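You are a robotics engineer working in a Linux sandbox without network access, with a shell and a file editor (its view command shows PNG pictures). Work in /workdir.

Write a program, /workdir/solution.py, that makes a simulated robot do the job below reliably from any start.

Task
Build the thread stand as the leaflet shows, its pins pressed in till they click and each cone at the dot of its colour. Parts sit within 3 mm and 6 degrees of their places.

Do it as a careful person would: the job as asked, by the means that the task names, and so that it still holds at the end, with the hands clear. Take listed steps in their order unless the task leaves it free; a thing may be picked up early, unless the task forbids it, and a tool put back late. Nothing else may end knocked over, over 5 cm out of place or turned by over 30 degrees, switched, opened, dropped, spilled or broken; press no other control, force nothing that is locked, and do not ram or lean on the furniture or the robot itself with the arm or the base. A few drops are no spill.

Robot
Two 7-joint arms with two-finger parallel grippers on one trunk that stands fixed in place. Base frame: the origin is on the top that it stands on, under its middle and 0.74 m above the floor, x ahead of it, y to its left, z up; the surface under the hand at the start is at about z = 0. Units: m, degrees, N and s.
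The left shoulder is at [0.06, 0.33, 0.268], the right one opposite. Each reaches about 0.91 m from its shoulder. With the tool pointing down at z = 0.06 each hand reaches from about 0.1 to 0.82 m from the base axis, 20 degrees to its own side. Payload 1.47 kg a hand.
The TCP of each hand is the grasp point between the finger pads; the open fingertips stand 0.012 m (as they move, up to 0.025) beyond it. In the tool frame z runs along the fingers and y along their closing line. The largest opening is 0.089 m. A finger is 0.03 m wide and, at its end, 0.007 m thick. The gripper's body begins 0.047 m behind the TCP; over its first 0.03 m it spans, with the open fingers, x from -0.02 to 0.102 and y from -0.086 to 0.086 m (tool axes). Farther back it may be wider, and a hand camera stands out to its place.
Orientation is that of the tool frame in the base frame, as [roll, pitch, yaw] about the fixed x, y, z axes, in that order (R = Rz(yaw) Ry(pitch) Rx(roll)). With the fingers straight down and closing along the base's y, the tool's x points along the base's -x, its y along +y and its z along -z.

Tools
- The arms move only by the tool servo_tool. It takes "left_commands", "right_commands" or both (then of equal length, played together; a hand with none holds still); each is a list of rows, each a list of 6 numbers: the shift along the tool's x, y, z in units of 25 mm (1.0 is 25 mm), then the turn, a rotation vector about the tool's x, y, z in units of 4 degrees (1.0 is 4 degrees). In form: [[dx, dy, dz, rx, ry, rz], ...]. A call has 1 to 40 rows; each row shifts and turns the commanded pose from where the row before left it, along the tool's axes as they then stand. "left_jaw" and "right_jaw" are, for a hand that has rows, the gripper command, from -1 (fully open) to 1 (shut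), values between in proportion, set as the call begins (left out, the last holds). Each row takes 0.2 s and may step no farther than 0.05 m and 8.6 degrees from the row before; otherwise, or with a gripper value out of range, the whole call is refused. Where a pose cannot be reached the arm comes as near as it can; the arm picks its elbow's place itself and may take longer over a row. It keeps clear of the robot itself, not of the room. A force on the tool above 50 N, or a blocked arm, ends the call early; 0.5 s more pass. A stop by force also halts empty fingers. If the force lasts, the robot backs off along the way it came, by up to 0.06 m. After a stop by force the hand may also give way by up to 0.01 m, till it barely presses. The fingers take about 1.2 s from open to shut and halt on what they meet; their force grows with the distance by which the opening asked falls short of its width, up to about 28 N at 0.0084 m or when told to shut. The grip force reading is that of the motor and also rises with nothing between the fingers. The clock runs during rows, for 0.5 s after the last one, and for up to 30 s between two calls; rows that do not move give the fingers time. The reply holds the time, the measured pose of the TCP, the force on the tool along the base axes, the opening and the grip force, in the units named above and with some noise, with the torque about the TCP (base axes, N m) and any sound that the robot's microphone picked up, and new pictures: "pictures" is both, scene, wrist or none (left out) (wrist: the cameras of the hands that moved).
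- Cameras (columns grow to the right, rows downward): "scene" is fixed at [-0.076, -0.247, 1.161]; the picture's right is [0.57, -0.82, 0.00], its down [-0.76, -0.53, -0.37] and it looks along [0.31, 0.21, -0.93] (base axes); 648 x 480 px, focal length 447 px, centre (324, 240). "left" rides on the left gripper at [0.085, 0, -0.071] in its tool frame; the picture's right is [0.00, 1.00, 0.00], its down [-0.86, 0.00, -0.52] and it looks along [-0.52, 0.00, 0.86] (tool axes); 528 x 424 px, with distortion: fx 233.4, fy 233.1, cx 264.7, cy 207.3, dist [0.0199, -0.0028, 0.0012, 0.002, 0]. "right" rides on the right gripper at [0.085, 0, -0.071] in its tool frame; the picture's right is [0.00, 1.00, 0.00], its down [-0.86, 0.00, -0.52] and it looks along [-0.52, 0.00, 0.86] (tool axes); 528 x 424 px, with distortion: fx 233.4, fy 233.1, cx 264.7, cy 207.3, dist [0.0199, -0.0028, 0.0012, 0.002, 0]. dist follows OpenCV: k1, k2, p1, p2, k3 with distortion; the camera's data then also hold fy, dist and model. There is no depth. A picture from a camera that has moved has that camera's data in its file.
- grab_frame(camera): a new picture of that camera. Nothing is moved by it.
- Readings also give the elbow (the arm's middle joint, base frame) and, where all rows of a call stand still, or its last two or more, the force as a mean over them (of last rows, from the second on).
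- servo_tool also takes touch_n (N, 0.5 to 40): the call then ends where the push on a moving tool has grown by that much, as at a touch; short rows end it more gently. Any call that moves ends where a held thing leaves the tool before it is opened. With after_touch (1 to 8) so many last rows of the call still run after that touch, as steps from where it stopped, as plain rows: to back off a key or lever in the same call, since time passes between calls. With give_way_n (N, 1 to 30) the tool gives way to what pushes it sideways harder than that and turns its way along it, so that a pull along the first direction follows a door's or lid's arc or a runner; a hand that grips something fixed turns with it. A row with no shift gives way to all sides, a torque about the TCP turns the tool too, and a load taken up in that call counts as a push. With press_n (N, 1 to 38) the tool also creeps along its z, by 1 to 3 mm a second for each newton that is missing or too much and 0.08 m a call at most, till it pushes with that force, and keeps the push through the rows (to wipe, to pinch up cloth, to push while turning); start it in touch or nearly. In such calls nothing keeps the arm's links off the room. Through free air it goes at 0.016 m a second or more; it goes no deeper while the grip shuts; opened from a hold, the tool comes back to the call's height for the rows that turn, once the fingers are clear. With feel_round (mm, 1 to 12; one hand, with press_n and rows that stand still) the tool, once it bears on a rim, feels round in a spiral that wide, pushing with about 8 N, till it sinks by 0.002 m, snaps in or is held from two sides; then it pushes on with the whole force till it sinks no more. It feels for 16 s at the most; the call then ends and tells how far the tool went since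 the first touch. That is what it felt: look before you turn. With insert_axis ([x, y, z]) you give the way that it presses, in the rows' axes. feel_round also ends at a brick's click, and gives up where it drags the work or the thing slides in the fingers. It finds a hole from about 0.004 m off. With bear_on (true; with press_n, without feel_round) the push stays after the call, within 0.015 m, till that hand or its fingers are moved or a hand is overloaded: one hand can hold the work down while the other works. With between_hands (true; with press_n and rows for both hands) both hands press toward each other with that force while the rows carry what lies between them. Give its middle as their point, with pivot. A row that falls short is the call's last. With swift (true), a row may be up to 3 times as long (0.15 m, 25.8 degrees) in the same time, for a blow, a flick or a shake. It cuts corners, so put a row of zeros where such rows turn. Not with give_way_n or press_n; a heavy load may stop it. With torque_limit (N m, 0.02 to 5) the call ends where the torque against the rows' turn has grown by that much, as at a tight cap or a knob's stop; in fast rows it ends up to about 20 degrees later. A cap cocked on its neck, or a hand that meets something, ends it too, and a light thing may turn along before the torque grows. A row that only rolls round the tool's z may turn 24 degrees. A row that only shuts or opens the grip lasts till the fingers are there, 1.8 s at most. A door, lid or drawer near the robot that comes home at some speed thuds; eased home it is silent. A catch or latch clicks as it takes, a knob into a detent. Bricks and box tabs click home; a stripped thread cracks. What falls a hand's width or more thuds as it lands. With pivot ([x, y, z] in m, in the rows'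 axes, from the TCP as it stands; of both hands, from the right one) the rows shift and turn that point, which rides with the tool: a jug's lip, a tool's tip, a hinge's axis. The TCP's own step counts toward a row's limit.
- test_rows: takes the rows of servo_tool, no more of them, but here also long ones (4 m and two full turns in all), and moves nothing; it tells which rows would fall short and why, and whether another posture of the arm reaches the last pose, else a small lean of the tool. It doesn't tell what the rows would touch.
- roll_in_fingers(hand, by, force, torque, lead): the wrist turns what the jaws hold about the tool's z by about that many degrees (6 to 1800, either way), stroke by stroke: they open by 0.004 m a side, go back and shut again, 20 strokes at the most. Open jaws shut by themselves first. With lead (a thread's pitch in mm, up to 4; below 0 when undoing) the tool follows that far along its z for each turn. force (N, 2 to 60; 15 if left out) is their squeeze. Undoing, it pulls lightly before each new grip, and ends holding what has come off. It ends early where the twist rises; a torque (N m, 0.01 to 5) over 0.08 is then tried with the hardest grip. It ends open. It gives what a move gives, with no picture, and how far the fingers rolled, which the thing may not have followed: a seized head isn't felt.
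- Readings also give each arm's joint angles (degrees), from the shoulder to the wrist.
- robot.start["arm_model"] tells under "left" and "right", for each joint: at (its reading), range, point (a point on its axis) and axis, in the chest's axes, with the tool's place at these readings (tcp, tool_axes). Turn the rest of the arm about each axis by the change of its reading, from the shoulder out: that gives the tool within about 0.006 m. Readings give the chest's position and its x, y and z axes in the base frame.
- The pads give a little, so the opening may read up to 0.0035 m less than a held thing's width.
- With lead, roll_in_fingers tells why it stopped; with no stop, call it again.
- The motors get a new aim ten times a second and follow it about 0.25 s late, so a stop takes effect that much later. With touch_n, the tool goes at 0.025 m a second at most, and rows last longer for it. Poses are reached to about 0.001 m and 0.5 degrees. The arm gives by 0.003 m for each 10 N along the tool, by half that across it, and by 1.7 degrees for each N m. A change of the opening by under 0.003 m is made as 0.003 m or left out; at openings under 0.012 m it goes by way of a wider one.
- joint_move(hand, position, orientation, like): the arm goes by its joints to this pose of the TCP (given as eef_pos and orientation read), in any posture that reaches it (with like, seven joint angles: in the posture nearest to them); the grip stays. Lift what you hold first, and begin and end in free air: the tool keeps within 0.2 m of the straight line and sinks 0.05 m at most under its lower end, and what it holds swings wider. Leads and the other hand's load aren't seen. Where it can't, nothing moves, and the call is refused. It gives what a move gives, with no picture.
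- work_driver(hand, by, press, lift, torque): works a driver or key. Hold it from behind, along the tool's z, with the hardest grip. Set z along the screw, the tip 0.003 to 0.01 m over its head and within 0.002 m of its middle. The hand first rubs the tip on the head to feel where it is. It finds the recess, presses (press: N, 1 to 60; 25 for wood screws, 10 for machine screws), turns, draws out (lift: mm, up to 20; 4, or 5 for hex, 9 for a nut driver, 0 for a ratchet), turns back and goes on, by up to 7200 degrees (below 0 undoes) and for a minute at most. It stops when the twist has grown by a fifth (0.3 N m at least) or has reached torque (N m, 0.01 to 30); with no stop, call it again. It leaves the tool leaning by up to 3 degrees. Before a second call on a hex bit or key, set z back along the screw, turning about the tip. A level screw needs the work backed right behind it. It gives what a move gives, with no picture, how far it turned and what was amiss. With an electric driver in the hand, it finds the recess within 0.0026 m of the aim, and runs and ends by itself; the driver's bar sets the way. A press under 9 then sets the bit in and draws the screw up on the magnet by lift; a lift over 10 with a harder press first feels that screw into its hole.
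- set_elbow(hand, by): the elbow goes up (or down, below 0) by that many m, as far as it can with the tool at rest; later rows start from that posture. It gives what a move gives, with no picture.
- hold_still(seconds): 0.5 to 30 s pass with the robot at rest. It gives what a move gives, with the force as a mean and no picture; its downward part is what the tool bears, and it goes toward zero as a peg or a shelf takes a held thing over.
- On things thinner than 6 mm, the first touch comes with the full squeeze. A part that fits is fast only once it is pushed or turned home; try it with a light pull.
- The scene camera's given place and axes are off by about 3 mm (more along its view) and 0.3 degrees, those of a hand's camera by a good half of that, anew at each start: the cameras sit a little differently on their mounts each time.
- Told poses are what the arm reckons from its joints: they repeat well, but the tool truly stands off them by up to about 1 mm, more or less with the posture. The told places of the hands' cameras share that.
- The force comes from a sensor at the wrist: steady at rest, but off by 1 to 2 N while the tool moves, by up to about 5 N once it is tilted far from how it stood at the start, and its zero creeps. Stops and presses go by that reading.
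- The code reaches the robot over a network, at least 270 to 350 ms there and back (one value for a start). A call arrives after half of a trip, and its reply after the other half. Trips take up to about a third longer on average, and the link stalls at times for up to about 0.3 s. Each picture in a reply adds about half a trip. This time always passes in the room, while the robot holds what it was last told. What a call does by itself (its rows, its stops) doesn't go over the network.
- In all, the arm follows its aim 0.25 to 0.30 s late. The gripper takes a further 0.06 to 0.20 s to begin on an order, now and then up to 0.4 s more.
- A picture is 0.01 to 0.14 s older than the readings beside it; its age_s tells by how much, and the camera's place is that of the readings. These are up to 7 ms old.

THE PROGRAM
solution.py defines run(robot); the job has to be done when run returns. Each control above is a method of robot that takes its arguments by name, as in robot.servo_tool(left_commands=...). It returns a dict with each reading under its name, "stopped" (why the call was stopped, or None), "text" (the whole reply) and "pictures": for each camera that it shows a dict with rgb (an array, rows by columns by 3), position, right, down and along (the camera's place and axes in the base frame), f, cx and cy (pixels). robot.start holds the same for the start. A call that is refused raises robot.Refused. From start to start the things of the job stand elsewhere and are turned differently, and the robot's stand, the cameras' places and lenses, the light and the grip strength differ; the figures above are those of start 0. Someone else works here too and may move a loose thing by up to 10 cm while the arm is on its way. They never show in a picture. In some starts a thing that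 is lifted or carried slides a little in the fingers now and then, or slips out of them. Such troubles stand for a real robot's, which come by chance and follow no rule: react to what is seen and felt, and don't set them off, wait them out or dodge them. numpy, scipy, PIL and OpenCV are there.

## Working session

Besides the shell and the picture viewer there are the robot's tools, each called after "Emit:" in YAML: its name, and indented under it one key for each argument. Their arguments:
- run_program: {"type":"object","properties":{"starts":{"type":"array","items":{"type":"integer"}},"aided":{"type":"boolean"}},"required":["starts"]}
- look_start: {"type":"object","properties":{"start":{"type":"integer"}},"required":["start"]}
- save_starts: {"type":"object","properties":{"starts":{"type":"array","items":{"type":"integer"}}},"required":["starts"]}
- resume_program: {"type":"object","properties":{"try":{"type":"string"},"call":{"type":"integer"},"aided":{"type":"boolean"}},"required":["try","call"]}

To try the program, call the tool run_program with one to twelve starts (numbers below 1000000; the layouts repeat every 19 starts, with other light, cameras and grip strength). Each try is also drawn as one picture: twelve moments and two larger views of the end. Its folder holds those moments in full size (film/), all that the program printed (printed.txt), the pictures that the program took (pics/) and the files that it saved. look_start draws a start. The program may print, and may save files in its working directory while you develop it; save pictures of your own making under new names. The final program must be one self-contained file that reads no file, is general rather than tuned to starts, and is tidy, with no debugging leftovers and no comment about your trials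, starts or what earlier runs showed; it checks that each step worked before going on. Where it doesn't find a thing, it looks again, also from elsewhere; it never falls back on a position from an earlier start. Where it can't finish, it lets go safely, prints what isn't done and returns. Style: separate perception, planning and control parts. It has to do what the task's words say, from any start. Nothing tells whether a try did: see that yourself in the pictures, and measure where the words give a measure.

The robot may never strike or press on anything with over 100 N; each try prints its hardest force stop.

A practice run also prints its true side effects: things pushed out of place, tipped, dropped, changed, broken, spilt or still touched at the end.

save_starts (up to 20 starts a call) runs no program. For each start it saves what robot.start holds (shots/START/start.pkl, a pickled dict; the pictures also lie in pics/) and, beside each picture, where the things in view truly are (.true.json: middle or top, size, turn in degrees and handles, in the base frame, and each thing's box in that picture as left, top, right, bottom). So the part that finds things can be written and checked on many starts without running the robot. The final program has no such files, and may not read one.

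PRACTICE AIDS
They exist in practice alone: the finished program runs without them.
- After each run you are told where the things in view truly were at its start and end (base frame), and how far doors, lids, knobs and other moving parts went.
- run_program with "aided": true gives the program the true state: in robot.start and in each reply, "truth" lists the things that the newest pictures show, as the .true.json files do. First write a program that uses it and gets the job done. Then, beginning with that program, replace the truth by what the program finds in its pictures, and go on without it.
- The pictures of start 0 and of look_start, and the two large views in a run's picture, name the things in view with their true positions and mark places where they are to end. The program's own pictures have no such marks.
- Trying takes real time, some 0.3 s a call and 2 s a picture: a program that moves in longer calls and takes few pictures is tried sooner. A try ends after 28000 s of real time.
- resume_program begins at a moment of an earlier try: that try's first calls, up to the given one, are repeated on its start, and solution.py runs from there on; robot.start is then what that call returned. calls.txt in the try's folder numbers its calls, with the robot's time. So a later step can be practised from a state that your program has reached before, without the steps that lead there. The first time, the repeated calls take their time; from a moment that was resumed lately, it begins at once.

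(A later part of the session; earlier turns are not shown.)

```bash
cd /workdir/dev; cat p7_job.py p6_survey.py
```

```text
# =====================================================================================
# The job: taking parts and changing the grip on them
# =====================================================================================

TOUCH = 5  # N


class NotFound(Stuck):
    """The whole table has been searched in vain."""


class Handler:
    """Gets a part into a hand, in a grip with which it can be built in."""

    def __init__(self, crew, survey):
        self.crew, self.survey, self.scene = crew, survey, crew.scene

    def fetch(self, step):
        """Returns the arm that holds a part for the step."""
        for _ in range(6):
            arm = next((arm for arm in self.crew.arms if arm.held), None)
            if arm is None:
                self.pick_up(step)
            elif arm.grip.is_final:
                return arm
            elif not self.hand_over(arm):
                self.put_down(arm)
        raise Stuck(f"no grip on the {step.kind.name} serves")

    def pick_up(self, step):
        scene, crew = self.scene, self.crew
        station = scene.base @ step.pose().p
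        self.survey.look_for_lost()
        for _ in range(2):
            self.survey.hunt(step.kind, station, lambda: scene.at_hand(step.kind, step.hue))
        things = scene.at_hand(step.kind, step.hue)
        if not things:
            raise NotFound(f"no {step.kind.name} is to be seen")
        for thing in sorted(things, key=lambda thing: norm(thing.middle - station) + (thing.rest == "lying")):
            plans = []
            for final in (True, False):
                strokes = [pick_stroke(thing, grip, grip_cost(thing, grip)) for level in scene.levels_under(thing)
                           for grip in grips_on(thing, level) if grip.is_final == final]
                for arm in crew.nearest_first(thing.middle):
                    plans += [(stroke, arm) for stroke in [crew.plan(arm, strokes, [thing])] if stroke]
                    if any(stroke.cost < 4 for stroke, _ in plans):
                        break
                if any(stroke.cost < 8 for stroke, _ in plans):
                    break
            if plans:
                stroke, arm = min(plans, key=lambda plan: plan[0].cost)
                crew.begin(arm, stroke, [thing])
                return self.take(arm, thing, stroke.grip)
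        raise Stuck(f"neither hand can get at a {step.kind.name}")

    def sight(self, views, thing):
        """Fits a loose part to close views; raises if it, or anything else in view, is not where it was."""
        for gone in self.scene.check(views[-1], thing):
            self.survey.note_gone(gone)
        seen = self.scene.sight_loose(views, thing, 0.004, self.scene.screens(thing))
        if seen.support >= DOUBTFUL:
            thing.pose = seen.pose
        elif seen.seen >= 0.2 * len(thing.kind.outline):
            self.survey.note_gone(thing)
        if self.survey.lost:
            raise Stuck(f"a {self.survey.lost[0][0].name} is not where it was")

    def take(self, arm, thing, grip):
        """From the beginning of a picking stroke: closes in on the part by sight, grips it, and lifts it."""
        crew = self.crew
        views = [crew.look(arm, opening=grip.opening)]
        self.sight(views, thing)
        at = thing.pose @ grip.pose
        views.append(crew.look(arm, at.shifted(-0.055 * at.axis), step=0.02))
        self.sight(views, thing)
        _, at, lifted = pick_stroke(thing, grip).poses
        try:
            if arm.feel_to(at, TOUCH, wait=1, pictures="wrist") > 0.003:
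                raise Stuck(f"the fingers met something on their way to the {thing.kind.name}")
            seen = refit([crew.view(arm)], thing, 0.002, screens=self.scene.screens(thing))
            if seen.support < 0.25 and seen.seen >= 12 or norm(seen.middle - thing.middle) > 0.005:
                raise Stuck(f"the {thing.kind.name} is not between the fingers")
            self.close_on(arm, thing, grip)
        except Stuck:
            arm.servo(arm.aim, opening=grip.opening, wait=1)
            arm.feel_to(arm.aim.shifted(-0.06 * arm.aim.axis), 20)
            raise
        self.scene.loose.remove(thing)
        arm.move(lifted, step=0.02)

    def close_on(self, arm, thing, grip):
        if not arm.close(thing.kind, grip.hold.width):
            raise Stuck(f"the fingers did not close on the {thing.kind.name}")
        off = (thing.pose @ grip.pose).inv() @ arm.pose.p
        arm.held, arm.grip = thing, replace(grip, pose=grip.pose @ Pose(off * vec(1, 0, 1)))

    def hand_over(self, giver):
        """Passes the held part to the other hand; False if there is no way to do so."""
        crew, taker = self.crew, self.crew.other(giver)
        plans = []
        for give, take in itertools.islice(meeting_strokes(giver.hand, giver.held.kind, giver.grip), 54):
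            give = crew.plan(giver, [replace(give, tool=giver.hull())], least=0.02)
            if give:
                load = replace(giver.held, pose=give.work @ giver.grip.pose.inv())
                beside = arm_spheres(giver.hand, give.postures[1], hand_spheres(giver.opening))
                take = crew.plan(taker, [take], [load], beside)
                plans += [(give, take)] if take else []
            if len(plans) > 5:
                break
        if not plans:
            return False
        give, take = min(plans, key=lambda plan: plan[0].cost + plan[1].cost)
        crew.begin(giver, give)
        crew.begin(taker, take)
        self.take_from(giver, taker, take.grip)
        giver.release()
        giver.move(giver.aim.shifted(-0.08 * giver.aim.axis), step=0.015)
        return True

    def take_from(self, giver, taker, grip):
        crew = self.crew
        views = [crew.look(giver), crew.look(taker, opening=grip.opening)]
        thing = refit_held(views, giver.load, giver.grip_frame)
        thing = thing if thing.support >= DOUBTFUL else giver.load
        at = thing.pose @ grip.pose
        try:
            taker.move(at.shifted(-0.09 * at.axis))
            if taker.feel_to(at, TOUCH) > 0.003:
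                raise Stuck(f"the fingers met something on their way to the {thing.kind.name}")
            self.close_on(taker, thing, grip)
        except Stuck:
            taker.servo(taker.aim, opening=grip.opening, wait=1)
            taker.move(at.shifted(-0.11 * at.axis), step=0.015)
            raise

    def lay_aside(self, arm):
        if arm.held:
            self.put_down(arm)

    def put_down(self, arm):
        """Lays the held part in an open place."""
        crew, kind = self.crew, arm.held.kind
        spots = self.scene.open_spots(kind, SHOULDER[arm.hand] * vec(0, 0.7, 0) + 0.34 * EX)
        stroke = crew.plan(arm, resting_strokes(spots, kind, arm.grip), least=0.001)
        if stroke is None:
            raise Stuck(f"there is no place to put the {kind.name} down")
        crew.begin(arm, stroke)
        arm.move(stroke.work.raised(0.025), step=0.015)
        arm.feel_to(stroke.work.raised(-0.005), 3, 0.003)
        self.survey.lost.append((kind, arm.load.middle))
        arm.release()
        for pose in retreat_from(arm.aim):
            arm.move(pose, step=0.015)


# =====================================================================================
# The job: building
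# =====================================================================================

ATTEMPTS = 10
HOVERS = (0.04, 0.027, 0.014)  # heights over its place at which a held part is sighted
PIN_PUSHES = (14, 26, 38)  # N, one after the other until the pin clicks
PECKS = [vec(0, 0, 0)] + [rot_z(k * 2.4) @ EX * 0.0011 * np.sqrt(k + 1) for k in range(1, 9)]


class Builder:
    """Carries out the steps one by one, and tries a step anew where it fails."""

    def __init__(self, robot):
        self.scene = Scene()
        self.crew = Crew(robot, self.scene)
        self.survey = Survey(self.crew)
        self.handler = Handler(self.crew, self.survey)

    def carry_out(self, step):
        self.crew.tried = []
        for arm in self.crew.arms:
            arm.heard_click = False
        for attempt in range(ATTEMPTS):
            try:
                if not self.has_fallen_into_place(step):
                    self.build_in(self.handler.fetch(step), step, step.is_tight or attempt > 0)
                print(f"{step}: done")
                return
            except NotFound:
                raise
            except Stuck as trouble:
                print(f"{step}: {trouble}")
                self.recover(trouble)
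        raise Stuck(f"{ATTEMPTS} attempts at the {step} have failed")

    def recover(self, trouble):
        for _ in range(3):
            try:
                if isinstance(trouble, Slipped):
                    self.survey.lost.append((trouble.arm.held.kind, trouble.arm.load.middle))
                    trouble.arm.release()
                return self.crew.rise()
            except Stuck as further:
                trouble = further

    def has_fallen_into_place(self, step):
        """Whether a part that was lost over its place is in it; a pin has to have clicked."""
        scene, thing = self.scene, Thing(step.kind, step.pose(), hue=step.hue)
        middle = thing.placed(scene.base).middle
        elsewhere = [(kind, point) for kind, point in self.survey.lost
                     if kind is not step.kind or norm((point - middle)[:2]) > 0.05]
        if len(elsewhere) == len(self.survey.lost):
            return False
        scene.built.append(thing)
        try:
            if step.kind is PIN:
                arrived = any(arm.heard_click for arm in self.crew.arms)
            else:
                views = self.survey.views_across(middle)
                arrived = bool(views) and scene.sight_built(views, thing).support >= 0.42
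        finally:
            scene.built.remove(thing)
        if arrived:
            scene.built.append(thing)
            self.survey.lost = elsewhere
        return arrived

    def sight_base(self, views, screens):
        """The base's pose as close views show it; raises if it has to be found anew."""
        seen = self.scene.sight_base(views, screens)
        if seen.seen < 30:
            return self.scene.base
        if seen.support < DOUBTFUL:
            self.survey.lost.append((BASE, self.scene.base.p))
            raise Stuck("the base is not where it was")
        self.scene.move_fixture(BASE, seen.pose)
        return seen.pose

    def build_in(self, arm, step, watched):
        crew, scene = self.crew, self.scene
        self.survey.look_for_lost()
        near = scene.at_station(step.x)
        stroke = crew.plan(arm, building_strokes(scene.base, step, arm.grip), near)
        if stroke is None:
            self.handler.put_down(arm)
            raise Stuck(f"the {arm.hand} hand cannot get to the place")
        seat = scene.base.inv() @ stroke.work @ arm.grip.pose.inv()
        crew.begin(arm, stroke, near)
        base = self.sight_base([crew.look(arm)], arm.load.solids)
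        arm.move((base @ seat @ arm.grip.pose).raised(step.depth + HOVERS[0]), step=0.015, touch_n=TOUCH)
        watcher = watched and crew.post_watcher(arm, base @ vec(step.x, 0, step.mouth), stroke, scene.solids(*near))
        at, offset = self.align(arm, watcher, step, seat)
        if step.kind is PIN:
            self.press_in(arm, step, at)
        else:
            self.slip_on(arm, step, at, offset)
        thing = replace(arm.held, pose=seat.raised(-step.drop), rest="standing")
        arm.release()
        self.verify(thing, [crew.look(arm, pose, step=0.015) for pose in retreat_from(arm.aim)])

    def align(self, arm, watcher, step, seat):
        """Sights the held part against changing backgrounds as it comes down, and brings it over its place.

        Returns the tool's pose with the part at its seat, and how far the mast's top stands aside of that."""
        crew, scene = self.crew, self.scene
        sightings = []
        for hover in HOVERS:
            target = (scene.base @ seat @ arm.grip.pose).raised(step.depth + hover)
            views = [crew.look(arm, target, step=0.01, touch_n=TOUCH)]
            base = self.sight_base(views, arm.load.solids)
            if watcher:
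                view = crew.look(watcher)
                views += [view] if scene.anchor(view, base, arm.load.solids) else []
            sightings += [(view, arm.pose) for view in views]
        arm.correct_grip(refit_held([view.moved(arm.pose @ then.inv()) for view, then in sightings],
                                    arm.load, arm.grip_frame))
        if not arm.grip.is_final:
            raise Stuck("it has slid too far in the fingers")
        offset = vec(0, 0, 0)
        if step.kind is GUIDE:
            offset = scene.sight_top([view for view, _ in sightings], scene.at_station(0)[0], base, [])
        at = base @ seat @ arm.grip.pose
        arm.move(at.raised(step.depth + HOVERS[-1]).shifted(offset), step=0.01)
        return at, offset

    def slip_on(self, arm, step, at, offset):
        """Lowers the held part into its place, trying places close by where it does not drop in."""
        for peck in PECKS:
            mouth = at.raised(step.depth).shifted(offset + peck)
            arm.move(mouth.raised(0.007))
            if arm.feel_to(mouth.raised(-0.008), TOUCH, 0.002) < 0.002:
                break
            arm.move(arm.aim.raised(0.006))
        else:
            raise Stuck("it does not go in")
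        below = at.shifted(peck / 2).raised(-0.002)
        if arm.feel_to(below, TOUCH) > 0.005 and arm.feel_to(below, 12) > 0.009:
            raise Stuck("it does not go all the way down")

    def press_in(self, arm, step, at):
        """Feels the pin into its hole and pushes until it clicks, if need be with the palm."""
        arm.heard_click = False
        arm.move(at.raised(step.depth + 0.004))
        left = arm.feel_to(at.raised(-0.002), TOUCH, 0.003) - 0.002
        if not arm.heard_click and not 0 < left < step.depth + 0.003:
            raise Stuck("the pin has missed its hole")
        if left > step.depth - 0.0055 and not arm.feel_round(4, 10):
            raise Stuck("the pin does not go in")
        lowest = at.raised(0.061 - at.p[2] if arm.grip.lean < 10 else -0.012)
        for force in PIN_PUSHES:
            if not arm.heard_click and norm((arm.pose.p - at.p)[:2]) < 0.005:
                arm.feel_to(arm.aim.raised(lowest.p[2] - arm.aim.p[2]), force, 0.003)
        if not arm.heard_click:
            raise Stuck("the pin does not click")

    def verify(self, thing, views):
        """Notes a part as built in, unless the views show its place empty."""
        seen = self.scene.sight_built(views, thing)
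        if thing.kind is not PIN and seen.seen >= 30 and seen.support < 0.22:
            self.survey.lost.append((thing.kind, thing.placed(self.scene.base).middle))
            raise Stuck("it has not stayed in its place")
        self.scene.built.append(thing)

    def stand_back(self):
        """Lays down whatever is still held and takes both hands away from the work."""
        for arm in self.crew.arms:
            for action in (self.handler.lay_aside, self.crew.withdraw):
                try:
                    action(arm)
                except Stuck as trouble:
                    print(f"standing back: {trouble}")
                    self.recover(trouble)


def run(robot):
    builder = Builder(robot)
    steps = None
    try:
        builder.survey.take_stock()
        steps = building_steps(builder.scene.dot_hues)
        while steps:
            builder.carry_out(steps[0])
            steps.pop(0)
        print("The thread stand is built.")
    except Stuck as trouble:
        print(f"Giving up: {trouble}. Not done: {', '.join(map(str, steps)) if steps else 'all steps'}.")
    builder.stand_back()
# =====================================================================================
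# The job: looking around
# =====================================================================================

SEARCH_PATCHES = {PIN_BOARD: ((0.22, 0.05), (0.48, 0.58)), CONE_BOARD: ((0.22, -0.62), (0.48, -0.1)),
                  BASE: ((0.12, -0.32), (0.48, 0.28))}
SCANS = {PIN_BOARD: ((PAD, HOLDER), ((-0.03, 0), (0.05, 0.15), (0.05, -0.05))),
         CONE_BOARD: ((CONE, GUIDE), ((-0.11, -0.1), (-0.11, 0.12), (0.04, 0)))}


class Survey:
    """Finds out where things are, at the start and whenever one is not where it was."""

    def __init__(self, crew):
        self.crew, self.scene = crew, crew.scene
        self.lost = []

    def take_stock(self):
        crew, scene = self.crew, self.scene
        wall = (crew.arms[0].spheres() @ vec(0, 1, 0, 1)).max() + 0.012
        crew.unseen = [block((0.2, -1, 0), (1, 1, 0.22)), block((0.52, -1, 0), (1, 1, 0.29)),
                       block((-2, wall, -1), (2, 2, 2))]
        views = [crew.view(arm) for arm in crew.arms if arm.hand in arm.readings["pictures"]]
        for kind, (low, high) in SEARCH_PATCHES.items():
            self.find_fixture(kind, vec(*low), vec(*high), views)
            scene.furnish()
            crew.unseen = crew.unseen[:1]
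        crew.unseen = [block((0.1, -1, 0), (1, 1, 0.12))]
        for arm in crew.arms:
            self.calibrate(arm)
        for board, (kinds, offsets) in SCANS.items():
            middle = scene.fixtures[board].pose.p
            views = crew.views_of(middle, offsets)
            if views:
                scene.adjust_board(views, board)
                scene.furnish()
                for kind in kinds:
                    scene.spot(views, kind, middle - vec(0.07, 0, 0), 0.33)
        for board, (kinds, _) in SCANS.items():
            for kind in kinds:
                self.hunt(kind, scene.fixtures[board].pose.p, lambda: scene.missing(kind) <= 0)
        crew.unseen = []

    def find_fixture(self, kind, low, high, views):
        """Looks for the base or a board in the views so far, then from more places over its patch."""
        if self.scene.spot_fixture(views, kind, low, high):
            return
        middle = vec(*(low + high) / 2, 0)
        for offset in ((0, 0), (0, -0.12), (0, 0.12), (-0.08, 0), (0.06, -0.06), (0.06, 0.06)):
            for view in self.crew.views_of(middle, [offset], 0.45):
                views.append(view)
                if self.scene.spot_fixture([view], kind, low, high):
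                    return
        raise Stuck(f"the {kind.name} is nowhere to be seen")

    def calibrate(self, arm):
        """Learns how the hand's camera sits on its mount by looking at the base from all sides."""
        scene = self.scene
        for _ in range(3):
            yaw, middle = np.degrees(scene.base.yaw), scene.base @ vec(0, -0.03, PLATE_TOP)
            views = [self.crew.look_at(arm, middle, distance, [yaw + side + k for k in (-20, 0, 20)], (lean, 15))
                     for side, lean, distance in ((0, 28, 0.25), (90, 0, 0.27), (180, 28, 0.25), (270, 0, 0.27))]
            views = [view for view in views if view]
            mount, fit = fit_mount(views, DOT_EDGES + BOSS_HOLES, scene.base)
            if len(views) > 1 and fit.support >= 0.72:
                arm.mount = mount
                scene.move_fixture(BASE, fit.pose)
                tint = scene.read_dots(views)
                if scene.dot_hues:
                    arm.tint = tint
                    return
            self.find_anew(BASE)
        raise Stuck(f"the {arm.hand} camera does not make out the base's dots")

    def note_gone(self, thing):
        """A part is not where it was; if it stood in a slot, its board may have been moved."""
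        thing.support = 0.0
        self.lost.append((thing.kind, thing.middle))
        if thing.rest == IN_SLOT:
            self.lost.append((SLOTS[thing.kind][0], thing.middle))

    def look_for_lost(self):
        while self.lost:
            kind, point = self.lost.pop()
            if kind in self.scene.fixtures:
                self.find_anew(kind)
            else:
                self.hunt(kind, point, lambda: self.scene.missing(kind) <= 0, 0.3)

    def find_anew(self, kind):
        middle = self.scene.fixtures[kind].pose.p
        self.find_fixture(kind, middle[:2] - 0.16, middle[:2] + 0.16, [])
        views = [] if kind is BASE else self.views_across(middle)
        if views:
            self.scene.adjust_board(views, kind)

    def views_across(self, point):
        """Two views of a point from opposite sides."""
        offset = (rot_z(self.crew.random.uniform(0, np.pi)) @ EX)[:2] * 0.07
        return self.crew.views_of(point, (offset, -offset), 0.3)

    def hunt(self, kind, point, found, reach=1.0):
        """Searches the table for parts of a kind, outwards from a point, until found() holds."""
        board, point = self.scene.fixtures[PIN_BOARD].pose.p, point * vec(1, 1, 0)
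        grid = [board + vec(x, y, 0) for x in (-0.24, -0.06, 0.12) for y in np.arange(0.16, -1.0, -0.18)]
        spots = [spot for spot in grid if norm(spot - point) < reach]
        for spot in [point] + sorted(spots, key=lambda spot: norm(spot - point)):
            if found():
                return
            views = self.views_across(spot)
            if views:
                self.scene.spot(views, kind, spot, 0.2)
```

```bash
cd /workdir/dev; cat p4_plan.py p4b_grips.py
```

```text
# =====================================================================================
# Planning: free space, postures and paths
# =====================================================================================


class Stuck(Exception):
    """A step cannot be carried out as things stand."""


SIGHT = 0.04  # gaps wider than this do not matter
ROOMY = 0.012  # a hand that has this much room is content


def sphere_gap(a, ra, b, rb):
    square = (a ** 2).sum(-1)[..., None] + (b ** 2).sum(-1)[..., None, :] - 2 * a @ np.swapaxes(b, -1, -2)
    return (np.sqrt(np.maximum(square, 0)) - ra[:, None] - rb).min((-1, -2))


def gap_between(a, b):
    return float(sphere_gap(a[:, :3], a[:, 3], b[:, :3], b[:, 3]))


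class Space:
    """What one arm has to keep clear of; on a stroke, the hand may pass close by the `near` solids."""

    def __init__(self, hand, solids, near, other_arm):
        self.hand, self.solids, self.spheres = hand, solids + near, other_arm
        self.allowance = np.repeat([0, ROOMY], [len(solids), len(near)])
        middles = np.array([solid.pose.p for solid in self.solids])
        extents = np.array([np.abs(solid.pose.R) @ solid.half for solid in self.solids])
        self.low, self.high = middles - extents, middles + extents

    def _gap(self, centres, radii, lenient=False):
        points, r = centres.reshape(-1, 3), np.tile(radii, len(centres))
        gap = np.full(len(points), SIGHT)
        low, high = points.min(0) - radii.max() - SIGHT, points.max(0) + radii.max() + SIGHT
        for k in np.flatnonzero(((self.high > low) & (self.low < high)).all(1)):
            distance = self.solids[k].distance(points) - r
            gap = np.minimum(gap, distance + lenient * self.allowance[k] * (distance > 0))
        gap = gap.reshape(len(centres), -1).min(1)
        reach = self.spheres[:, 3:]
        near = self.spheres[((self.spheres[:, :3] + reach > low) & (self.spheres[:, :3] - reach < high)).all(1)]
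        if len(near):
            gap = np.minimum(gap, sphere_gap(centres, radii, near[:, :3], near[:, 3]) - 0.006)
        return gap

    def tool_gap(self, poses, tool):
        """Least gap between the hand alone and the things around it, over the poses."""
        return self._gap(np.stack([pose @ tool[:, :3] for pose in poses]), tool[:, 3], True).min()

    def arm_gap(self, q, tool, with_tool=True):
        """Gap between the arm and everything else, itself included, in each posture."""
        links = placed_spheres(self.hand, np.atleast_2d(q), tool)
        gaps = [self._gap(*link) - 0.004 for link in links[1:6]]
        gaps += [np.minimum(sphere_gap(*links[i], *links[j]) - room, SIGHT) for (i, j), room in LINK_PAIRS.items()]
        if with_tool:
            gaps.append(self._gap(*links[6]))
        return np.min(gaps, 0)


@dataclass
class Stroke:
    """One way to run the tool along straight lines through `poses`; its work is done at the second one.

    Once planned, it has the arm's postures at its beginning and at its work."""
    poses: list
    tool: np.ndarray
    cost: float = 0.0
    grip: object = None
    postures: tuple = ()

    @property
    def work(self):
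        return self.poses[:2][-1]


def samples_along(poses):
    out = [poses[0]]
    for a, b in zip(poses, poses[1:]):
        count = int(np.ceil(max(norm(b.p - a.p) / 0.012, a.turn_to(b) / 5)))
        out += [a.toward(b, (i + 1) / count) for i in range(count)]
    return out


def posture_cost(hand, q):
    """Prefers the plain posture, away from joint limits and from a stretched or folded arm."""
    weakest = np.linalg.svd(jacobian(hand, q), compute_uv=False)[..., -1]
    return (4 * np.maximum(0.25 - limit_margin(q), 0) + 40 * np.maximum(0.05 - weakest, 0)
            + 3 * np.maximum(np.abs(q[..., 1]) - 0.9, 0) + 0.15 * np.abs(q[..., 4]) + 0.15 * np.abs(q[..., 2]))


def run_along(space, poses, tool, postures, caution=1.0):
    """What it costs to run the tool through the poses from each posture, and where the arm ends.

    The cost is infinite where the arm cannot."""
    q, left, costs, ends = postures, np.arange(len(postures)), np.zeros(len(postures)), postures.copy()
    samples = samples_along(poses)
    for index, pose in enumerate(samples):
        if not len(q):
            break
        before = q
        q, missed = follow(space.hand, q, pose, 2)
        free = (missed < 5e-4) & (limit_margin(q) > 0.07 * caution) & (np.abs(q - before).max(1) < 0.3 - 0.1 * caution)
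        if index % 3 == 0 or index == len(samples) - 1:
            gap = space.arm_gap(q, tool, with_tool=False)
            free &= gap > 0.005 * caution - 0.003
            costs[left] = np.maximum(costs[left], 3 * np.maximum(1 - gap / 0.025, 0) ** 2 + posture_cost(space.hand, q))
        costs[left[~free]] = np.inf
        q, left = q[free], left[free]
    ends[left] = q
    return costs, ends


def with_best_posture(space, stroke, postures, start):
    """The stroke in the cheapest of the postures for its work, and with that added to its cost."""
    costs, entries = run_along(space, stroke.poses[1::-1], stroke.tool, postures)
    free = np.isfinite(costs)
    if len(stroke.poses) > 2:
        costs[free] = np.maximum(costs[free], run_along(space, stroke.poses[1:], stroke.tool, postures[free])[0])
    costs += travel_cost(start, entries) + 4 * np.maximum(0.12 - np.abs(entries[:, 1]), 0)
    best = costs.argmin()
    return replace(stroke, cost=stroke.cost + costs[best], postures=(entries[best], postures[best]))


def travel_cost(start, postures):
    return 0.4 * np.linalg.norm((postures - start) * JOINT_COST, axis=1)


def best_stroke(space, strokes, start, least=0.002):
    """The cheapest of the strokes that the whole arm can run freely, or None."""
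    best = Stroke([], None, np.inf)
    for tier, group in itertools.groupby(sorted(strokes, key=lambda s: s.cost), lambda s: int(s.cost)):
        if tier + 0.5 > best.cost:
            break
        options = []
        for stroke in group:
            postures = postures_for(space.hand, stroke.work)
            gap = space.tool_gap(samples_along(stroke.poses), stroke.tool) if len(postures) else -1
            if gap >= least:
                stroke = replace(stroke, cost=stroke.cost + 3 * max(1 - gap / ROOMY, 0))
                hopes = stroke.cost + posture_cost(space.hand, postures) + 0.7 * travel_cost(start, postures)
                options.append((stroke, postures, hopes))
        for stroke, postures, hopes in sorted(options, key=lambda option: option[2].min()):
            if hopes.min() < best.cost:
                best = min(best, with_best_posture(space, stroke, postures[hopes < best.cost], start), key=lambda s: s.cost)
    return best if best.poses else None


class PathFinder:
    """Joint-space paths: straight where that is free, else by two random trees."""

    def __init__(self, space, tool, start, goal, random, margin=0.025):
        self.space, self.tool, self.random, self.margin = space, tool, random, margin
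        self.ends = np.array([start, goal])
        self.end_gaps = space.arm_gap(self.ends, tool)

    def free_share(self, a, b):
        """The share of the way from a to b that is free; near the ends less room is asked for."""
        share = np.linspace(0, 1, int(np.abs((b - a) * JOINT_COST).sum() / 0.04) + 2)
        q = a + share[:, None] * (b - a)
        away = np.linalg.norm((q[:, None] - self.ends) * JOINT_COST, axis=2)
        needed = np.minimum(self.margin, (self.end_gaps - 0.001 + 0.015 * away).min(1))
        blocked = np.flatnonzero(self.space.arm_gap(q, self.tool) < needed)
        return 1.0 if not len(blocked) else share[max(blocked[0] - 2, 0)]

    def _grow(self, tree, target):
        nearest = int(np.argmin([norm((node - target) * JOINT_COST) for node, _ in tree]))
        origin = tree[nearest][0]
        share = self.free_share(origin, target)
        if share * norm(target - origin) > 0.03 or share == 1:
            tree.append((origin + share * (target - origin), nearest))
        return share == 1

    def _shorten(self, path):
        for _ in range(2):
            short, i = [path[0]], 0
            while i < len(path) - 1:
                i = next(j for j in range(len(path) - 1, i, -1)
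                         if j == i + 1 or self.free_share(path[i], path[j]) == 1)
                short.append(path[i])
            path = short[::-1]
        return path

    def _via(self, tries=60):
        """The shortest of some ways over one posture in between."""
        a, b = self.ends
        spread = self.random.uniform(0.1, 0.6, (tries * 3, 1)) * self.random.normal(size=(tries * 3, 7))
        vias = np.clip(a + self.random.uniform(0, 1, (tries * 3, 1)) * (b - a) + spread,
                       JOINT_LOW + 0.1, JOINT_HIGH - 0.1)
        vias = vias[self.space.arm_gap(vias, self.tool) > self.margin]
        lengths = sum(np.linalg.norm((vias - end) * JOINT_COST, axis=1) for end in self.ends)
        for via in vias[np.argsort(lengths)[:tries]]:
            if self.free_share(a, via) == 1 and self.free_share(b, via) == 1:
                return [a, via, b]
        return None

    def find(self, straight=True, rounds=300):
        if straight and self.free_share(*self.ends) == 1:
            return list(self.ends)
        path = self._via()
        if path:
            return path
        trees = [[(end, -1)] for end in self.ends]
        for i in range(rounds):
            mine, other = trees[i % 2], trees[1 - i % 2]
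            around = mine[self.random.integers(len(mine))][0]
            target = around + self.random.normal(size=7) * self.random.choice([0.25, 0.5, 0.9])
            count = len(mine)
            self._grow(mine, np.clip(target, JOINT_LOW + 0.1, JOINT_HIGH - 0.1))
            if len(mine) > count and self._grow(other, mine[-1][0]):
                halves = []
                for tree in trees:
                    chain, k = [], len(tree) - 1
                    while k >= 0:
                        chain.append(tree[k][0])
                        k = tree[k][1]
                    halves.append(chain)
                return self._shorten(halves[0][::-1] + halves[1][1:])
        return None


def split_for_joint_move(hand, a, b):
    """Cuts a joint-space line into pieces along which the tool neither swings wide nor sinks.

    Where the wrist passes through its straight position or lifts the tool, the pieces are short."""
    q = np.linspace(a, b, 15)
    points, axes = link_frames(hand, q)[-1]
    swing = np.linalg.norm(points - np.linspace(points[0], points[-1], 15), axis=1).max()
    sink = min(points[0, 2], points[-1, 2]) - points[:, 2].min()
    is_awkward = np.abs(q[:, 5]).min() < 0.25 or axes[:, 2, 2].max() > -0.45
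    if swing < 0.14 and sink < 0.035 and not (is_awkward and np.abs(b - a).max() > 0.4):
        return [b]
    middle = (a + b) / 2
    return split_for_joint_move(hand, a, middle) + split_for_joint_move(hand, middle, b)


# =====================================================================================
# Planning: the building steps, grips and strokes
# =====================================================================================

CEILING = 0.145  # nothing but the mast and the guide on it reaches this height
STEEPEST = 62  # degrees between the tool and straight down
MEETING_POINTS = (vec(0.36, 0, 0.27), vec(0.3, 0.05, 0.36), vec(0.4, -0.05, 0.42))


@dataclass
class Step:
    """One part's place on the base: its foot's height when seated, and when it first meets what it goes on.

    A part with a `drop` is let go that far above its seat."""
    kind: Kind
    x: float
    seat: float
    mouth: float
    hue: float = None
    drop: float = 0.0

    @property
    def depth(self):
        return self.mouth - self.seat - self.drop

    @property
    def is_tight(self):
        return self.kind in (PIN, MAST, GUIDE)

    def pose(self, turn=0.0):
        return Pose((self.x, 0, self.seat), rot_z(turn))

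    def __str__(self):
        return self.kind.name + (f" {STATIONS.index(self.x) + 1}" if self.x in STATIONS else "")


def building_steps(dot_hues):
    """The leaflet's order. A pad is let go where the palm stops it, and slides down the rest of its pin."""
    return ([Step(PIN, x, 0.017, BOSS_TOP) for x in STATIONS]
            + [Step(PAD, x, 0.017, 0.114, drop=0.03) for x in STATIONS]
            + [Step(HOLDER, x, 0.029, 0.114) for x in STATIONS]
            + [Step(CONE, x, 0.025, 0.114, hue) for x, hue in zip(STATIONS, dot_hues)]
            + [Step(MAST, 0, 0.017, SOCKET_TOP), Step(GUIDE, 0, 0.201, 0.217)])


@dataclass(eq=False)
class Hold:
    """A place where the finger pads may take a part, in the part's frame; a final one serves to build it in."""
    point: tuple
    width: float
    across: np.ndarray = None
    cost: float = 0.0
    is_final: bool = True


HOLDS = {
    PIN: [Hold((0, 0, 0.052), 0.009), Hold((0, 0, 0.075), 0.009, cost=1)]
         + [Hold((0, 0, z), 0.009, is_final=False) for z in (0.016, 0.032)],
    PAD: [Hold((0, 0, 0.004), 0.054)],
    HOLDER: [Hold((0, 0, 0.029), 0.033), Hold((0, 0, 0.02), 0.034, cost=1)],
    CONE: [Hold((0, 0, 0.082), 0.042), Hold((0, 0, 0.066), 0.046, cost=1), Hold((0, 0, 0.035), 0.052, is_final=False)],
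    MAST: [Hold((0, 0, 0.158), 0.008, EX), Hold((0, 0, 0.158), 0.016, EY, 1)]
          + [Hold((0, 0, z), width, across, cost, False)
             for z, cost in ((0.1, 0), (0.05, 1)) for width, across in ((0.008, EX), (0.016, EY))],
    GUIDE: [Hold((0, 0, 0.024), 0.025, EY)]
           + [Hold((side * x, 0, 0.022), width, across, cost, False) for side in (-1, 1)
              for x, cost in ((0.045, 0), (0.09, 2)) for width, across in ((0.025, EY), (0.008, EZ))]}


@dataclass
class Grip:
    """The tool's pose in a part's frame."""
    hold: Hold
    pose: Pose

    @property
    def opening(self):
        return min(self.hold.width + 0.018, FULL_OPENING)

    @property
    def lean(self):
        """Degrees between the tool and straight down while the part is built in."""
        return angle_between(self.pose.axis, -EZ)

    @property
    def is_final(self):
        return self.hold.is_final and self.lean < 55

    @property
    def spheres(self):
        return moved_spheres(self.pose, hand_spheres(self.opening))


def grips_on(thing, level=-1.0):
    """The grips that come at a thing from above and keep the fingertips off the level that it rests on."""
    up = thing.pose.R[2]
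    for hold in HOLDS[thing.kind]:
        if hold.across is not None:
            closings = [hold.across, -hold.across]
        elif abs(up[2]) > 0.7:
            closings = list(rot_z(np.radians(np.arange(0, 360, 20))) @ thing.pose.R[0] * vec(1, 1, 0))
        else:
            closings = [np.cross(up, EZ), np.cross(EZ, up)]
        for closing in map(unit, closings):
            straight = -EZ if abs(closing[2]) < 0.5 else EY
            for angle in np.radians(np.arange(-180, 180, 15)):
                approach = rot_of(angle * closing) @ straight
                if angle_between(approach, -up) <= STEEPEST and abs(closing @ up) < 0.4:
                    pose = _tool_on(hold, np.column_stack([np.cross(closing, approach), closing, approach]),
                                    up, (thing.pose @ vec(*hold.point))[2] - level)
                    if pose:
                        yield Grip(hold, pose)


def _tool_on(hold, axes, up, height):
    """Puts the hold in the middle of the pads, or as much nearer to their lowest corner as the level asks."""
    tip, (slant, _, down) = fingertip(hold.width), up @ axes
    for aside in (0.0, 0.008):
        beyond = max(0.012, tip + (0.0015 + (0.015 - aside) * abs(slant) - height) / -down)
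        if beyond < tip - 0.002:
            return Pose(hold.point - axes @ vec(-np.sign(slant) * aside, 0, beyond), axes)
    return None


@functools.lru_cache(maxsize=None)
def final_grips(kind, hold):
    """The grips that serve to build a part in and lie well away from a hold."""
    return [grip for grip in grips_on(Thing(kind, Pose()))
            if grip.is_final and norm(vec(*grip.hold.point) - hold.point) > 0.03]


def takeovers(kind, grip):
    """The final grips, best first, with which the other hand can take a part that is held so."""
    held = grip.spheres
    finals = [other for other in final_grips(kind, grip.hold) if -0.77 < other.pose.axis @ grip.pose.axis < 0.94]
    for other in sorted(finals, key=takeover_cost(grip)):
        if gap_between(other.spheres, held) > 0.009:
            yield other


def takeover_cost(grip):
    return lambda other: (other.hold.cost + other.lean / 12
                          + max(angle_between(other.pose.axis, grip.pose.axis) - 100, 0) / 8)


def rests_within_reach(kind, grip):
    """(rank, pose) of each way to put a part down from a grip with the tool not too flat.

    The last resort for a rod is to lean it far over on its foot."""
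    closing = grip.pose.R[:, 1]
    rolls = np.arctan2(closing[0], closing[1]) * kind.is_round + vec(0, np.pi)
    ways = [(rank, rest @ Pose(R=rot_z(roll))) for rank, rest in enumerate(kind.rests.values()) for roll in rolls]
    for turn in (rot_of(angle * closing) for angle in (-1.0, 1.0) if kind in SLOTS):
        ways.append((2, Pose(vec(*turn[:2, 2] * -0.55 * kind.height, 0.006), turn)))
    for rank, pose in ways:
        tool = pose @ grip.pose
        if angle_between(tool.axis, -EZ) <= STEEPEST and abs(tool.R[2, 1]) < 0.3:
            yield rank, pose


def grip_cost(thing, grip):
    """What a grip costs, with the hand-over or the putting down that it calls for."""
    cost = grip.hold.cost + angle_between(thing.pose.R @ grip.pose.axis, -EZ) / 20
    if grip.is_final:
        return cost + grip.lean / 15
    other = next(takeovers(thing.kind, grip), None)
    if other:
        return cost + 4 + takeover_cost(grip)(other)
    return cost + 10 + 5 * min((rank for rank, _ in rests_within_reach(thing.kind, grip)), default=3)


def pick_stroke(thing, grip, cost=0.0):
    """From high up along the tool's axis to the grip, then straight up."""
    at = thing.pose @ grip.pose
    way = max((CEILING + 0.025 - at.p[2]) / -at.axis[2], 0.085)
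    lowest = (thing.pose @ thing.kind.hull[:, :3])[:, 2].min() - 0.01
    return Stroke([at.shifted(-way * at.axis), at, at.raised(max(CEILING - lowest, 0.03))],
                  hand_spheres(grip.opening), cost, grip)


def retreat_from(at):
    """Back along the tool's axis, then up."""
    clear = at.shifted(-0.06 * at.axis)
    return [clear, clear.raised(max(CEILING + 0.03 - clear.p[2], 0.02))]


def put_stroke(goal, grip, rise, cost=0.0):
    """From above down to where the held part stands at `goal`, and away."""
    at = goal @ grip.pose
    return Stroke([at.raised(rise), at, *retreat_from(at)], hand_spheres(grip.opening), cost, grip)


def building_strokes(base, step, grip):
    rise = max(CEILING, step.mouth + 0.04) - step.seat - step.drop
    turns = np.radians(np.arange(0, 360, 20 if step.kind.is_round else 180))
    return [put_stroke((base @ step.pose(turn)).raised(step.drop), grip, rise) for turn in turns]


def resting_strokes(spots, kind, grip):
    """Strokes that put a held part down on one of the spots, at best the way up in which it is built in."""
    return [put_stroke(Pose(spot + 0.003 * EZ, rot_z(turn)) @ pose, grip, CEILING - spot[2], 5 * rank + 0.5 * order)
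            for rank, pose in rests_within_reach(kind, grip) for order, spot in enumerate(spots)
            for turn in np.radians(np.arange(0, 360, 30))]


def meeting_strokes(giver, kind, grip):
    """Pairs of strokes, best first, in which the hands stand in a V and pass a part from one to the other."""
    across = -np.sign(SHOULDER[giver][1]) * EY
    for other in itertools.islice(takeovers(kind, grip), 12):
        down, over = unit(grip.pose.axis + other.pose.axis), unit(grip.pose.axis - other.pose.axis)
        in_part = Pose(grip.hold.point, np.column_stack([np.cross(over, down), over, down]))
        for point, turn in itertools.product(MEETING_POINTS, np.radians([0, -35, 35])):
            part = Pose(point, rot_z(turn) @ np.column_stack([np.cross(across, -EZ), across, -EZ])) @ in_part.inv()
            give, take = part @ grip.pose, part @ other.pose
            yield (Stroke([give, give, give.shifted(-0.08 * give.axis)], None, 0.0, grip),
                   Stroke([take.shifted(-0.11 * take.axis), take], hand_spheres(other.opening), 0.0, other))


def viewing_strokes(target, distance, headings, lean, tool, cost=0.0):
    """Tool poses from which the hand's camera looks at a point."""
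    turns = [tool_down(heading, lean) for heading in headings]
    return [Stroke([Pose(target - turn @ (distance * CAMERA_LOOKS + CAMERA_AT), turn)], tool, cost) for turn in turns]


def watching_strokes(target, eye, is_hidden, tool):
    """Tool poses whose camera sees a point from the side, across the line of sight from another `eye`."""
    turns = [(tool_down(heading, lean), lean) for heading in range(0, 360, 30) for lean in (-25, 5, 28, 55)]
    strokes = []
    for side, slope, distance in itertools.product(range(0, 360, 30), (30, 42, 55), (0.26, 0.34)):
        camera = target + distance * rot_z(np.radians(side)) @ rot_y(np.radians(-slope)) @ EX
        parallax = norm(np.cross(unit(camera - target), unit(eye - target)))
        if parallax > 0.5 and not is_hidden(camera):
            for turn, lean in turns:
                sight = turn.T @ unit(target - camera)
                off_centre = angle_between(sight, CAMERA_LOOKS)
                if off_centre < 33 and sight[0] > -0.55:
                    cost = 4 * (1 - parallax) + 8 * (distance - 0.26) + off_centre / 60 + abs(lean) / 80
                    strokes.append(Stroke([Pose(camera - turn @ CAMERA_AT, turn)], tool, cost))
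    return strokes


def parking_strokes(hand, tool, busy):
    """Places above the things and around the own shoulder, at best far from a `busy` point."""
    spots = [SHOULDER[hand] + vec(0.36 * np.cos(a), 0.36 * np.sin(a), 0.12) for a in np.radians(range(-80, 81, 20))]
    return [Stroke([Pose(spot, tool_down(heading))], tool, 10 * max(0.5 - norm((spot - busy)[:2]), 0))
            for spot in spots for heading in range(0, 360, 60)]
```

```bash
cd /workdir/dev; cat p5_control.py p5b_crew.py; grep -n "pin 4\|^   \. #12[4-9]\|#13[0-9]" ../runs/018_start86/trace.txt | head -20 | cut -c1-400; sed -n 124,135p ../runs/018_start86/calls.txt | cut -c1-300
```

```text
# =====================================================================================
# Control: one arm with its hand and camera
# =====================================================================================


class Slipped(Stuck):
    """The held part has left the fingers."""

    def __init__(self, arm):
        super().__init__(f"the {arm.held.kind.name} has slipped out of the {arm.hand} hand")
        self.arm = arm


def rows_between(a, b, step):
    """Rows for servo_tool that carry the tool straight from one pose to another."""
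    count = max(1, int(np.ceil(max(norm(b.p - a.p) / step, a.turn_to(b) / 7))))
    poses = [a.toward(b, i / count) for i in range(count + 1)]
    moves = [before.inv() @ after for before, after in zip(poses, poses[1:])]
    return [[*(move.p / 0.025).tolist(), *(np.degrees(rotvec_of(move.R)) / 4).tolist()] for move in moves]


class Arm:
    """Moves one arm. `readings` is the robot's latest reply, shared by both arms."""

    def __init__(self, robot, hand, readings):
        self.robot, self.hand, self.readings = robot, hand, readings
        self.aim = self.pose
        self.mount, self.tint = Pose(), 1.0
        self.held = self.grip = None
        self.heard_click = False

    @property
    def pose(self):
        turn = Rotation.from_euler("xyz", self.readings[f"{self.hand}_orientation"], degrees=True)
        return Pose(self.readings[f"{self.hand}_eef_pos"], turn.as_matrix())

    @property
    def q(self):
        return joints_from(self.hand, self.readings[f"{self.hand}_joint angles"])

    @property
    def opening(self):
        return self.readings[f"{self.hand}_opening"]

    def grips(self, width):
        """Whether the fingers press on something of about that width."""
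        return self.opening > 0.45 * width and self.readings[f"{self.hand}_grip_force"] > 0.8

    @property
    def load(self):
        """The held part, in the base frame."""
        return self.held and replace(self.held, pose=self.pose @ self.grip.pose.inv())

    @property
    def grip_frame(self):
        """The tool's axes at the place where the part is held."""
        return Pose(self.load.pose @ vec(*self.grip.hold.point), self.pose.R)

    def correct_grip(self, seen):
        """Takes note of how the held part has been seen to sit in the fingers."""
        if seen.support >= 0.45:
            self.grip = replace(self.grip, pose=seen.pose.inv() @ self.pose)

    def hull(self, loaded=True):
        spheres = hand_spheres(self.opening)
        if self.held and loaded:
            return np.vstack([spheres, moved_spheres(self.grip.pose.inv(), self.held.kind.hull)])
        return spheres

    def spheres(self, loaded=True):
        return arm_spheres(self.hand, self.q, self.hull(loaded))

    def _take(self, reply):
        self.readings.update(reply)
        self.heard_click |= any(line.startswith("heard") and ("snap" in line or "click" in line)
                                for line in reply["text"].splitlines())
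        if reply["stopped"] or norm(self.pose.p - self.aim.p) > 0.004:
            self.aim = self.pose
        if self.held and not self.grips(self.grip.hold.width):
            raise Slipped(self)
        return reply

    def servo(self, target, step=0.03, opening=None, wait=0, **options):
        """Runs the tool straight to a pose and returns the reply."""
        rows = rows_between(self.aim, target, max(step, norm(target.p - self.aim.p) / 36)) + [[0.0] * 6] * wait
        options[f"{self.hand}_commands"] = rows
        if opening is not None:
            options[f"{self.hand}_jaw"] = float(np.clip(1 - 2 * opening / FULL_OPENING, -1, 1))
        reply = self.robot.servo_tool(**options)
        self.aim = target
        return self._take(reply)

    def move(self, target, step=0.03, **options):
        """A straight move through free air, which has to arrive."""
        stopped = self.servo(target, step, **options)["stopped"]
        if stopped or norm(self.pose.p - target.p) > 0.006:
            raise Stuck(f"the {self.hand} hand did not get where it should ({stopped or 'out of reach'})")

    def feel_to(self, target, force, step=0.005, **options):
        """Moves until the hand meets something; returns how much of the way is left."""
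        way = unit(target.p - self.aim.p)
        self.servo(target, step, touch_n=force, **options)
        return float((target.p - self.pose.p) @ way)

    def feel_round(self, reach, force):
        """Feels for a hole below the held part and pushes the part into it; tells whether it was found."""
        down = (self.pose.R.T @ -EZ).tolist()
        stopped = self.servo(self.aim, wait=2, press_n=force, feel_round=reach, insert_axis=down)["stopped"]
        self.aim = self.pose
        return self.heard_click or "sank" in (stopped or "")

    def close(self, kind, width):
        """Shuts the fingers on a part, but only lightly on felt; tells whether they hold it."""
        for _ in range(2):
            if not self.servo(self.aim, opening=width - 0.006 if kind is PAD else 0.0, wait=2)["stopped"]:
                break
        return self.grips(width) and 0.75 * width - 0.002 < self.opening < width + 0.008

    def release(self):
        opening = self.grip.opening
        self.held = self.grip = None
        self.servo(self.aim, opening=opening, wait=1)

    def swing_to(self, q):
        """Goes by the joints to a posture, in smaller steps where the robot refuses a large one.

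        False if the arm ends in another posture."""
        target = tool_pose(self.hand, q)
        try:
            reply = self.robot.joint_move(
                hand=self.hand, position=target.p.tolist(), like=joints_as_read(self.hand, q).tolist(),
                orientation=Rotation.from_matrix(target.R).as_euler("xyz", degrees=True).tolist())
        except self.robot.Refused:
            if np.abs(self.q - q).max() > 0.15:
                return self.swing_to((self.q + q) / 2) and self.swing_to(q)
            self.move(target)
        else:
            self.aim = target
            if self._take(reply)["stopped"]:
                raise Stuck(f"the {self.hand} arm was stopped ({reply['stopped']})")
        return np.abs(self.q - q).max() < 0.35


# =====================================================================================
# Control: both arms in the scene
# =====================================================================================

ALL_HEADINGS = range(0, 360, 30)
NO_SPHERES = np.zeros((0, 4))
ELBOW_ROOM = 0.04  # between the two arms
LOW_AIR = block((0.12, -1, -1), (1, 1, 0.055))  # where a part may lie that has not been found yet


class Crew:
    """Takes the arms to where they are needed, clear of the scene and of each other."""

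    def __init__(self, robot, scene):
        readings = dict(robot.start)
        self.arms = [Arm(robot, hand, readings) for hand in HANDS]
        self.scene = scene
        self.unseen = []
        self.tried = []
        self.random = np.random.default_rng(0)

    def other(self, arm):
        return self.arms[arm is self.arms[0]]

    def nearest_first(self, point):
        return sorted(self.arms, key=lambda arm: norm(point[:2] - SHOULDER[arm.hand][:2]))

    def space(self, arm, spheres, near=(), avoided=()):
        """The room for an arm beside some spheres. Its hand may pass close by the things `near`."""
        scene, shoulder = self.scene, drum(0.085, 0, 0.34, SHOULDER[self.other(arm).hand][:2])
        solids = scene.solids(*near) + scene.furniture + self.unseen + UNKNOWN_ROOM + HEAD_POST + COLUMNS + [shoulder]
        close = scene.supports() + [solid for thing in near for solid in scene.in_place(thing).solids]
        return Space(arm.hand, solids + list(avoided), close, spheres)

    def plan(self, arm, strokes, near=(), beside=NO_SPHERES, least=0.002):
        """The best of the strokes, or None. Those like one that has just been tried count as worse."""
        def wariness(pose):
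            return 1.5 * sum(hand == arm.hand and norm(pose.p - before.p) < 0.03 and pose.turn_to(before) < 35
                             for hand, before in self.tried)

        strokes = [replace(stroke, cost=stroke.cost + wariness(stroke.work)) for stroke in strokes]
        return best_stroke(self.space(arm, beside, near), strokes, arm.q, least)

    def travel(self, arm, posture):
        for attempt in range(5):
            if postures_alike(arm.hand, arm.q, posture):
                return
            space = self.space(arm, self.other(arm).spheres(), avoided=[LOW_AIR])
            path = PathFinder(space, arm.hull(), arm.q, posture, self.random).find(attempt < 2)
            if path and all(arm.swing_to(q) for a, b in zip(path, path[1:])
                            for q in split_for_joint_move(arm.hand, a, b)):
                return
            if not path and attempt:
                break
        raise Stuck(f"the {arm.hand} arm finds no way")

    def begin(self, arm, stroke, near=()):
        """Takes the arm to the beginning of a stroke, and makes sure that it can run it from there."""
        self.tried.append((arm.hand, stroke.work))
        self.make_room(arm, stroke)
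        self.travel(arm, stroke.postures[0])
        space = self.space(arm, self.other(arm).spheres(), near)
        if np.isinf(run_along(space, stroke.poses, stroke.tool, arm.q[None], caution=0.0)[0][0]):
            raise Stuck(f"the {arm.hand} arm has come to a posture that does not serve")

    def make_room(self, arm, stroke):
        """Takes the other arm, if it is free, out of this one's way to a stroke, or else at least off the stroke."""
        other = self.other(arm)
        for count in () if other.held else (6, 1):
            postures = [*np.linspace(stroke.postures[0], arm.q, count, endpoint=False), stroke.postures[1]]
            zone = np.vstack([arm_spheres(arm.hand, q, arm.hull())[::2] for q in postures])
            if gap_between(other.spheres(), zone) > ELBOW_ROOM:
                return
            if self.park(other, stroke.work.p, zone + vec(0, 0, 0, ELBOW_ROOM)):
                return

    def park(self, arm, busy, zone=NO_SPHERES):
        beside = np.vstack([zone, self.other(arm).spheres()])
        stroke = self.plan(arm, parking_strokes(arm.hand, arm.hull(), busy), beside=beside, least=0.02)
        return stroke is not None and self.manages(arm, stroke)

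    def withdraw(self, arm):
        """Parks an arm away from the base, once it is known where things stand."""
        if BASE in self.scene.fixtures:
            self.park(arm, self.scene.base.p)

    def manages(self, arm, stroke):
        """Takes a free arm to the beginning of a stroke if there is a way."""
        try:
            self.travel(arm, stroke.postures[0])
        except Stuck:
            self.tried.append((arm.hand, stroke.work))
            return False
        return True

    def rise(self):
        """Lifts any hand that is down among the things straight up."""
        for arm in self.arms:
            lowest = (moved_spheres(arm.pose, arm.hull()) @ vec(0, 0, 1, -1)).min()
            if lowest < CEILING - 0.02:
                arm.feel_to(arm.aim.raised(CEILING - lowest), 30)

    # ---- looking

    def view(self, arm):
        """The hand camera's latest picture."""
        spheres = np.vstack([each.spheres(loaded=False) for each in self.arms])
        return View(arm.readings["pictures"][arm.hand], spheres, arm.mount, arm.tint)

    def look(self, arm, target=None, **options):
        """Comes to rest, at `target` if given, and takes a picture."""
        arm.move(target or arm.aim, wait=1, pictures="wrist", **options)
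        return self.view(arm)

    def look_at(self, arm, point, distance, headings=ALL_HEADINGS, leans=(28, 10)):
        """A view of a point from above by a free hand, or None if it cannot get to one."""
        strokes = [stroke for k, lean in enumerate(leans) for stroke in
                   viewing_strokes(point, distance, headings, lean, hand_spheres(FULL_OPENING), 1.5 * k)]
        other = self.other(arm)
        stroke = self.plan(arm, strokes, beside=other.spheres() if other.held else NO_SPHERES, least=0.012)
        if stroke is None:
            return None
        self.make_room(arm, stroke)
        return self.look(arm, opening=FULL_OPENING) if self.manages(arm, stroke) else None

    def views_of(self, point, offsets, distance=0.34):
        """Views of places around a point, by the nearer free hand or else by the other."""
        for arm in self.nearest_first(point):
            views = [] if arm.held else [self.look_at(arm, point + vec(*offset, 0), distance) for offset in offsets]
            if any(views):
                return [view for view in views if view]
        return []

    def post_watcher(self, arm, point, stroke, screens):
        """Sets the other hand to watch a point at which this one runs a stroke; None if it cannot."""
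        watcher, hull = self.other(arm), arm.spheres(loaded=False)
        busy = np.vstack([arm.spheres()] + [arm_spheres(arm.hand, q, stroke.tool) for q in stroke.postures]
                         + [moved_spheres(pose, stroke.tool) for pose in stroke.poses])
        targets = point + np.outer([0, 0.015, 0.03], EZ)

        def is_hidden(eye):
            return hidden_by(screens, eye, targets).any() or behind_spheres(hull, eye, targets).any()

        strokes = watching_strokes(point, arm.pose @ CAMERA_AT, is_hidden, watcher.hull())
        for _ in range(2):
            post = self.plan(watcher, strokes, beside=busy + vec(0, 0, 0, 0.012), least=0.015)
            if post and self.manages(watcher, post):
                return watcher
        return None
81:   . #124 close_on left w0.009 g28.3 lean 0 hold (0, 0, 0.052)
82:   . #128 begin left cost 0.5 q[-68.  -7. -11.  52.  -2.  59. -78.]
83:   . #129 sight_base [-0.3 -0.5 -1.6] s0.85/83
84:spool pin 4: the left hand did not get where it should (stopped in row 6 (left hand): the force on the tool changed by as much as was asked; the commanded pose now lies on the row's line, as far along as the tool got)
85:   . #131 feel_to 30N left -1.5 z 0.2115 F[0.1, 0.3, -0.1] w0.009
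86:   . #132 begin left cost 0.2 q[-68.  -8. -10.  52.  -2.  59. -18.]
87:   . #133 sight_base [-0.4  0.5 -0.7] s0.85/134
88:   . #135 post_watcher [224.8   0.8 130.8]
89:   . #136 sight_base [ 0.1 -0.  -0.2] s0.85/90
90:   . #137 sight_base [0.8 0.4 1.2] s0.73/81
91:spool pin 4: the left hand did not get where it should (stopped in row 2 (left hand): the force on the tool changed by as much as was asked; the commanded pose now lies on the row's line, as far along as the tool got)
92:   . #139 feel_to 30N left -0.9 z 0.2109 F[0.0, 0.1, -0.6] w0.009
99:spool pin 4: the left hand did not get where it should (stopped in row 2 (left hand): the force on the tool changed by as much as was asked; the commanded pose now lies on the row's line, as far along as the tool got)
107:spool pin 4: the left hand did not get where it should (stopped in row 2 (left hand): the force on the tool changed by as much as was asked; the commanded pose now lies on the row's line, as far along as the tool got)
115:spool pin 4: the left hand did not get where it should (stopped in row 2 (left hand): the force on the tool changed by as much as was asked; the commanded pose now lies on the row's line, as far along as the tool got)
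123:spool pin 4: the left hand did not get where it should (stopped in row 2 (left hand): the force on the tool changed by as much as was asked; the commanded pose now lies on the row's line, as far along as the tool got)
131:spool pin 4: the left hand did not get where it should (stopped in row 3 (left hand): the force on the tool changed by as much as was asked; the commanded pose now lies on the row's line, as far along as the tool got)
139:spool pin 4: the left hand did not get where it should (stopped in row 3 (left hand): the force on the tool changed by as much as was asked; the commanded pose now lies on the row's line, as far along as the tool got)
147:spool pin 4: the left hand did not get where it should (stopped in row 3 (left hand): the force on the tool changed by as much as was asked; the commanded pose now lies on the row's line, as far along as the tool got)
155:spool pin 4: the left hand did not get where it should (stopped in row 3 (left hand): the force on the tool changed by as much as was asked; the commanded pose now lies on the row's line, as far along as the tool got)
124 275.6 s servo_tool
125 278.2 s servo_tool
126 280.1 s joint_move
127 282.0 s joint_move
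128 285.1 s joint_move
129 287.1 s servo_tool
130 291.6 s servo_tool
131 295.7 s servo_tool
132 298.0 s joint_move
133 299.4 s servo_tool
134 303.5 s servo_tool
135 305.7 s joint_move
```

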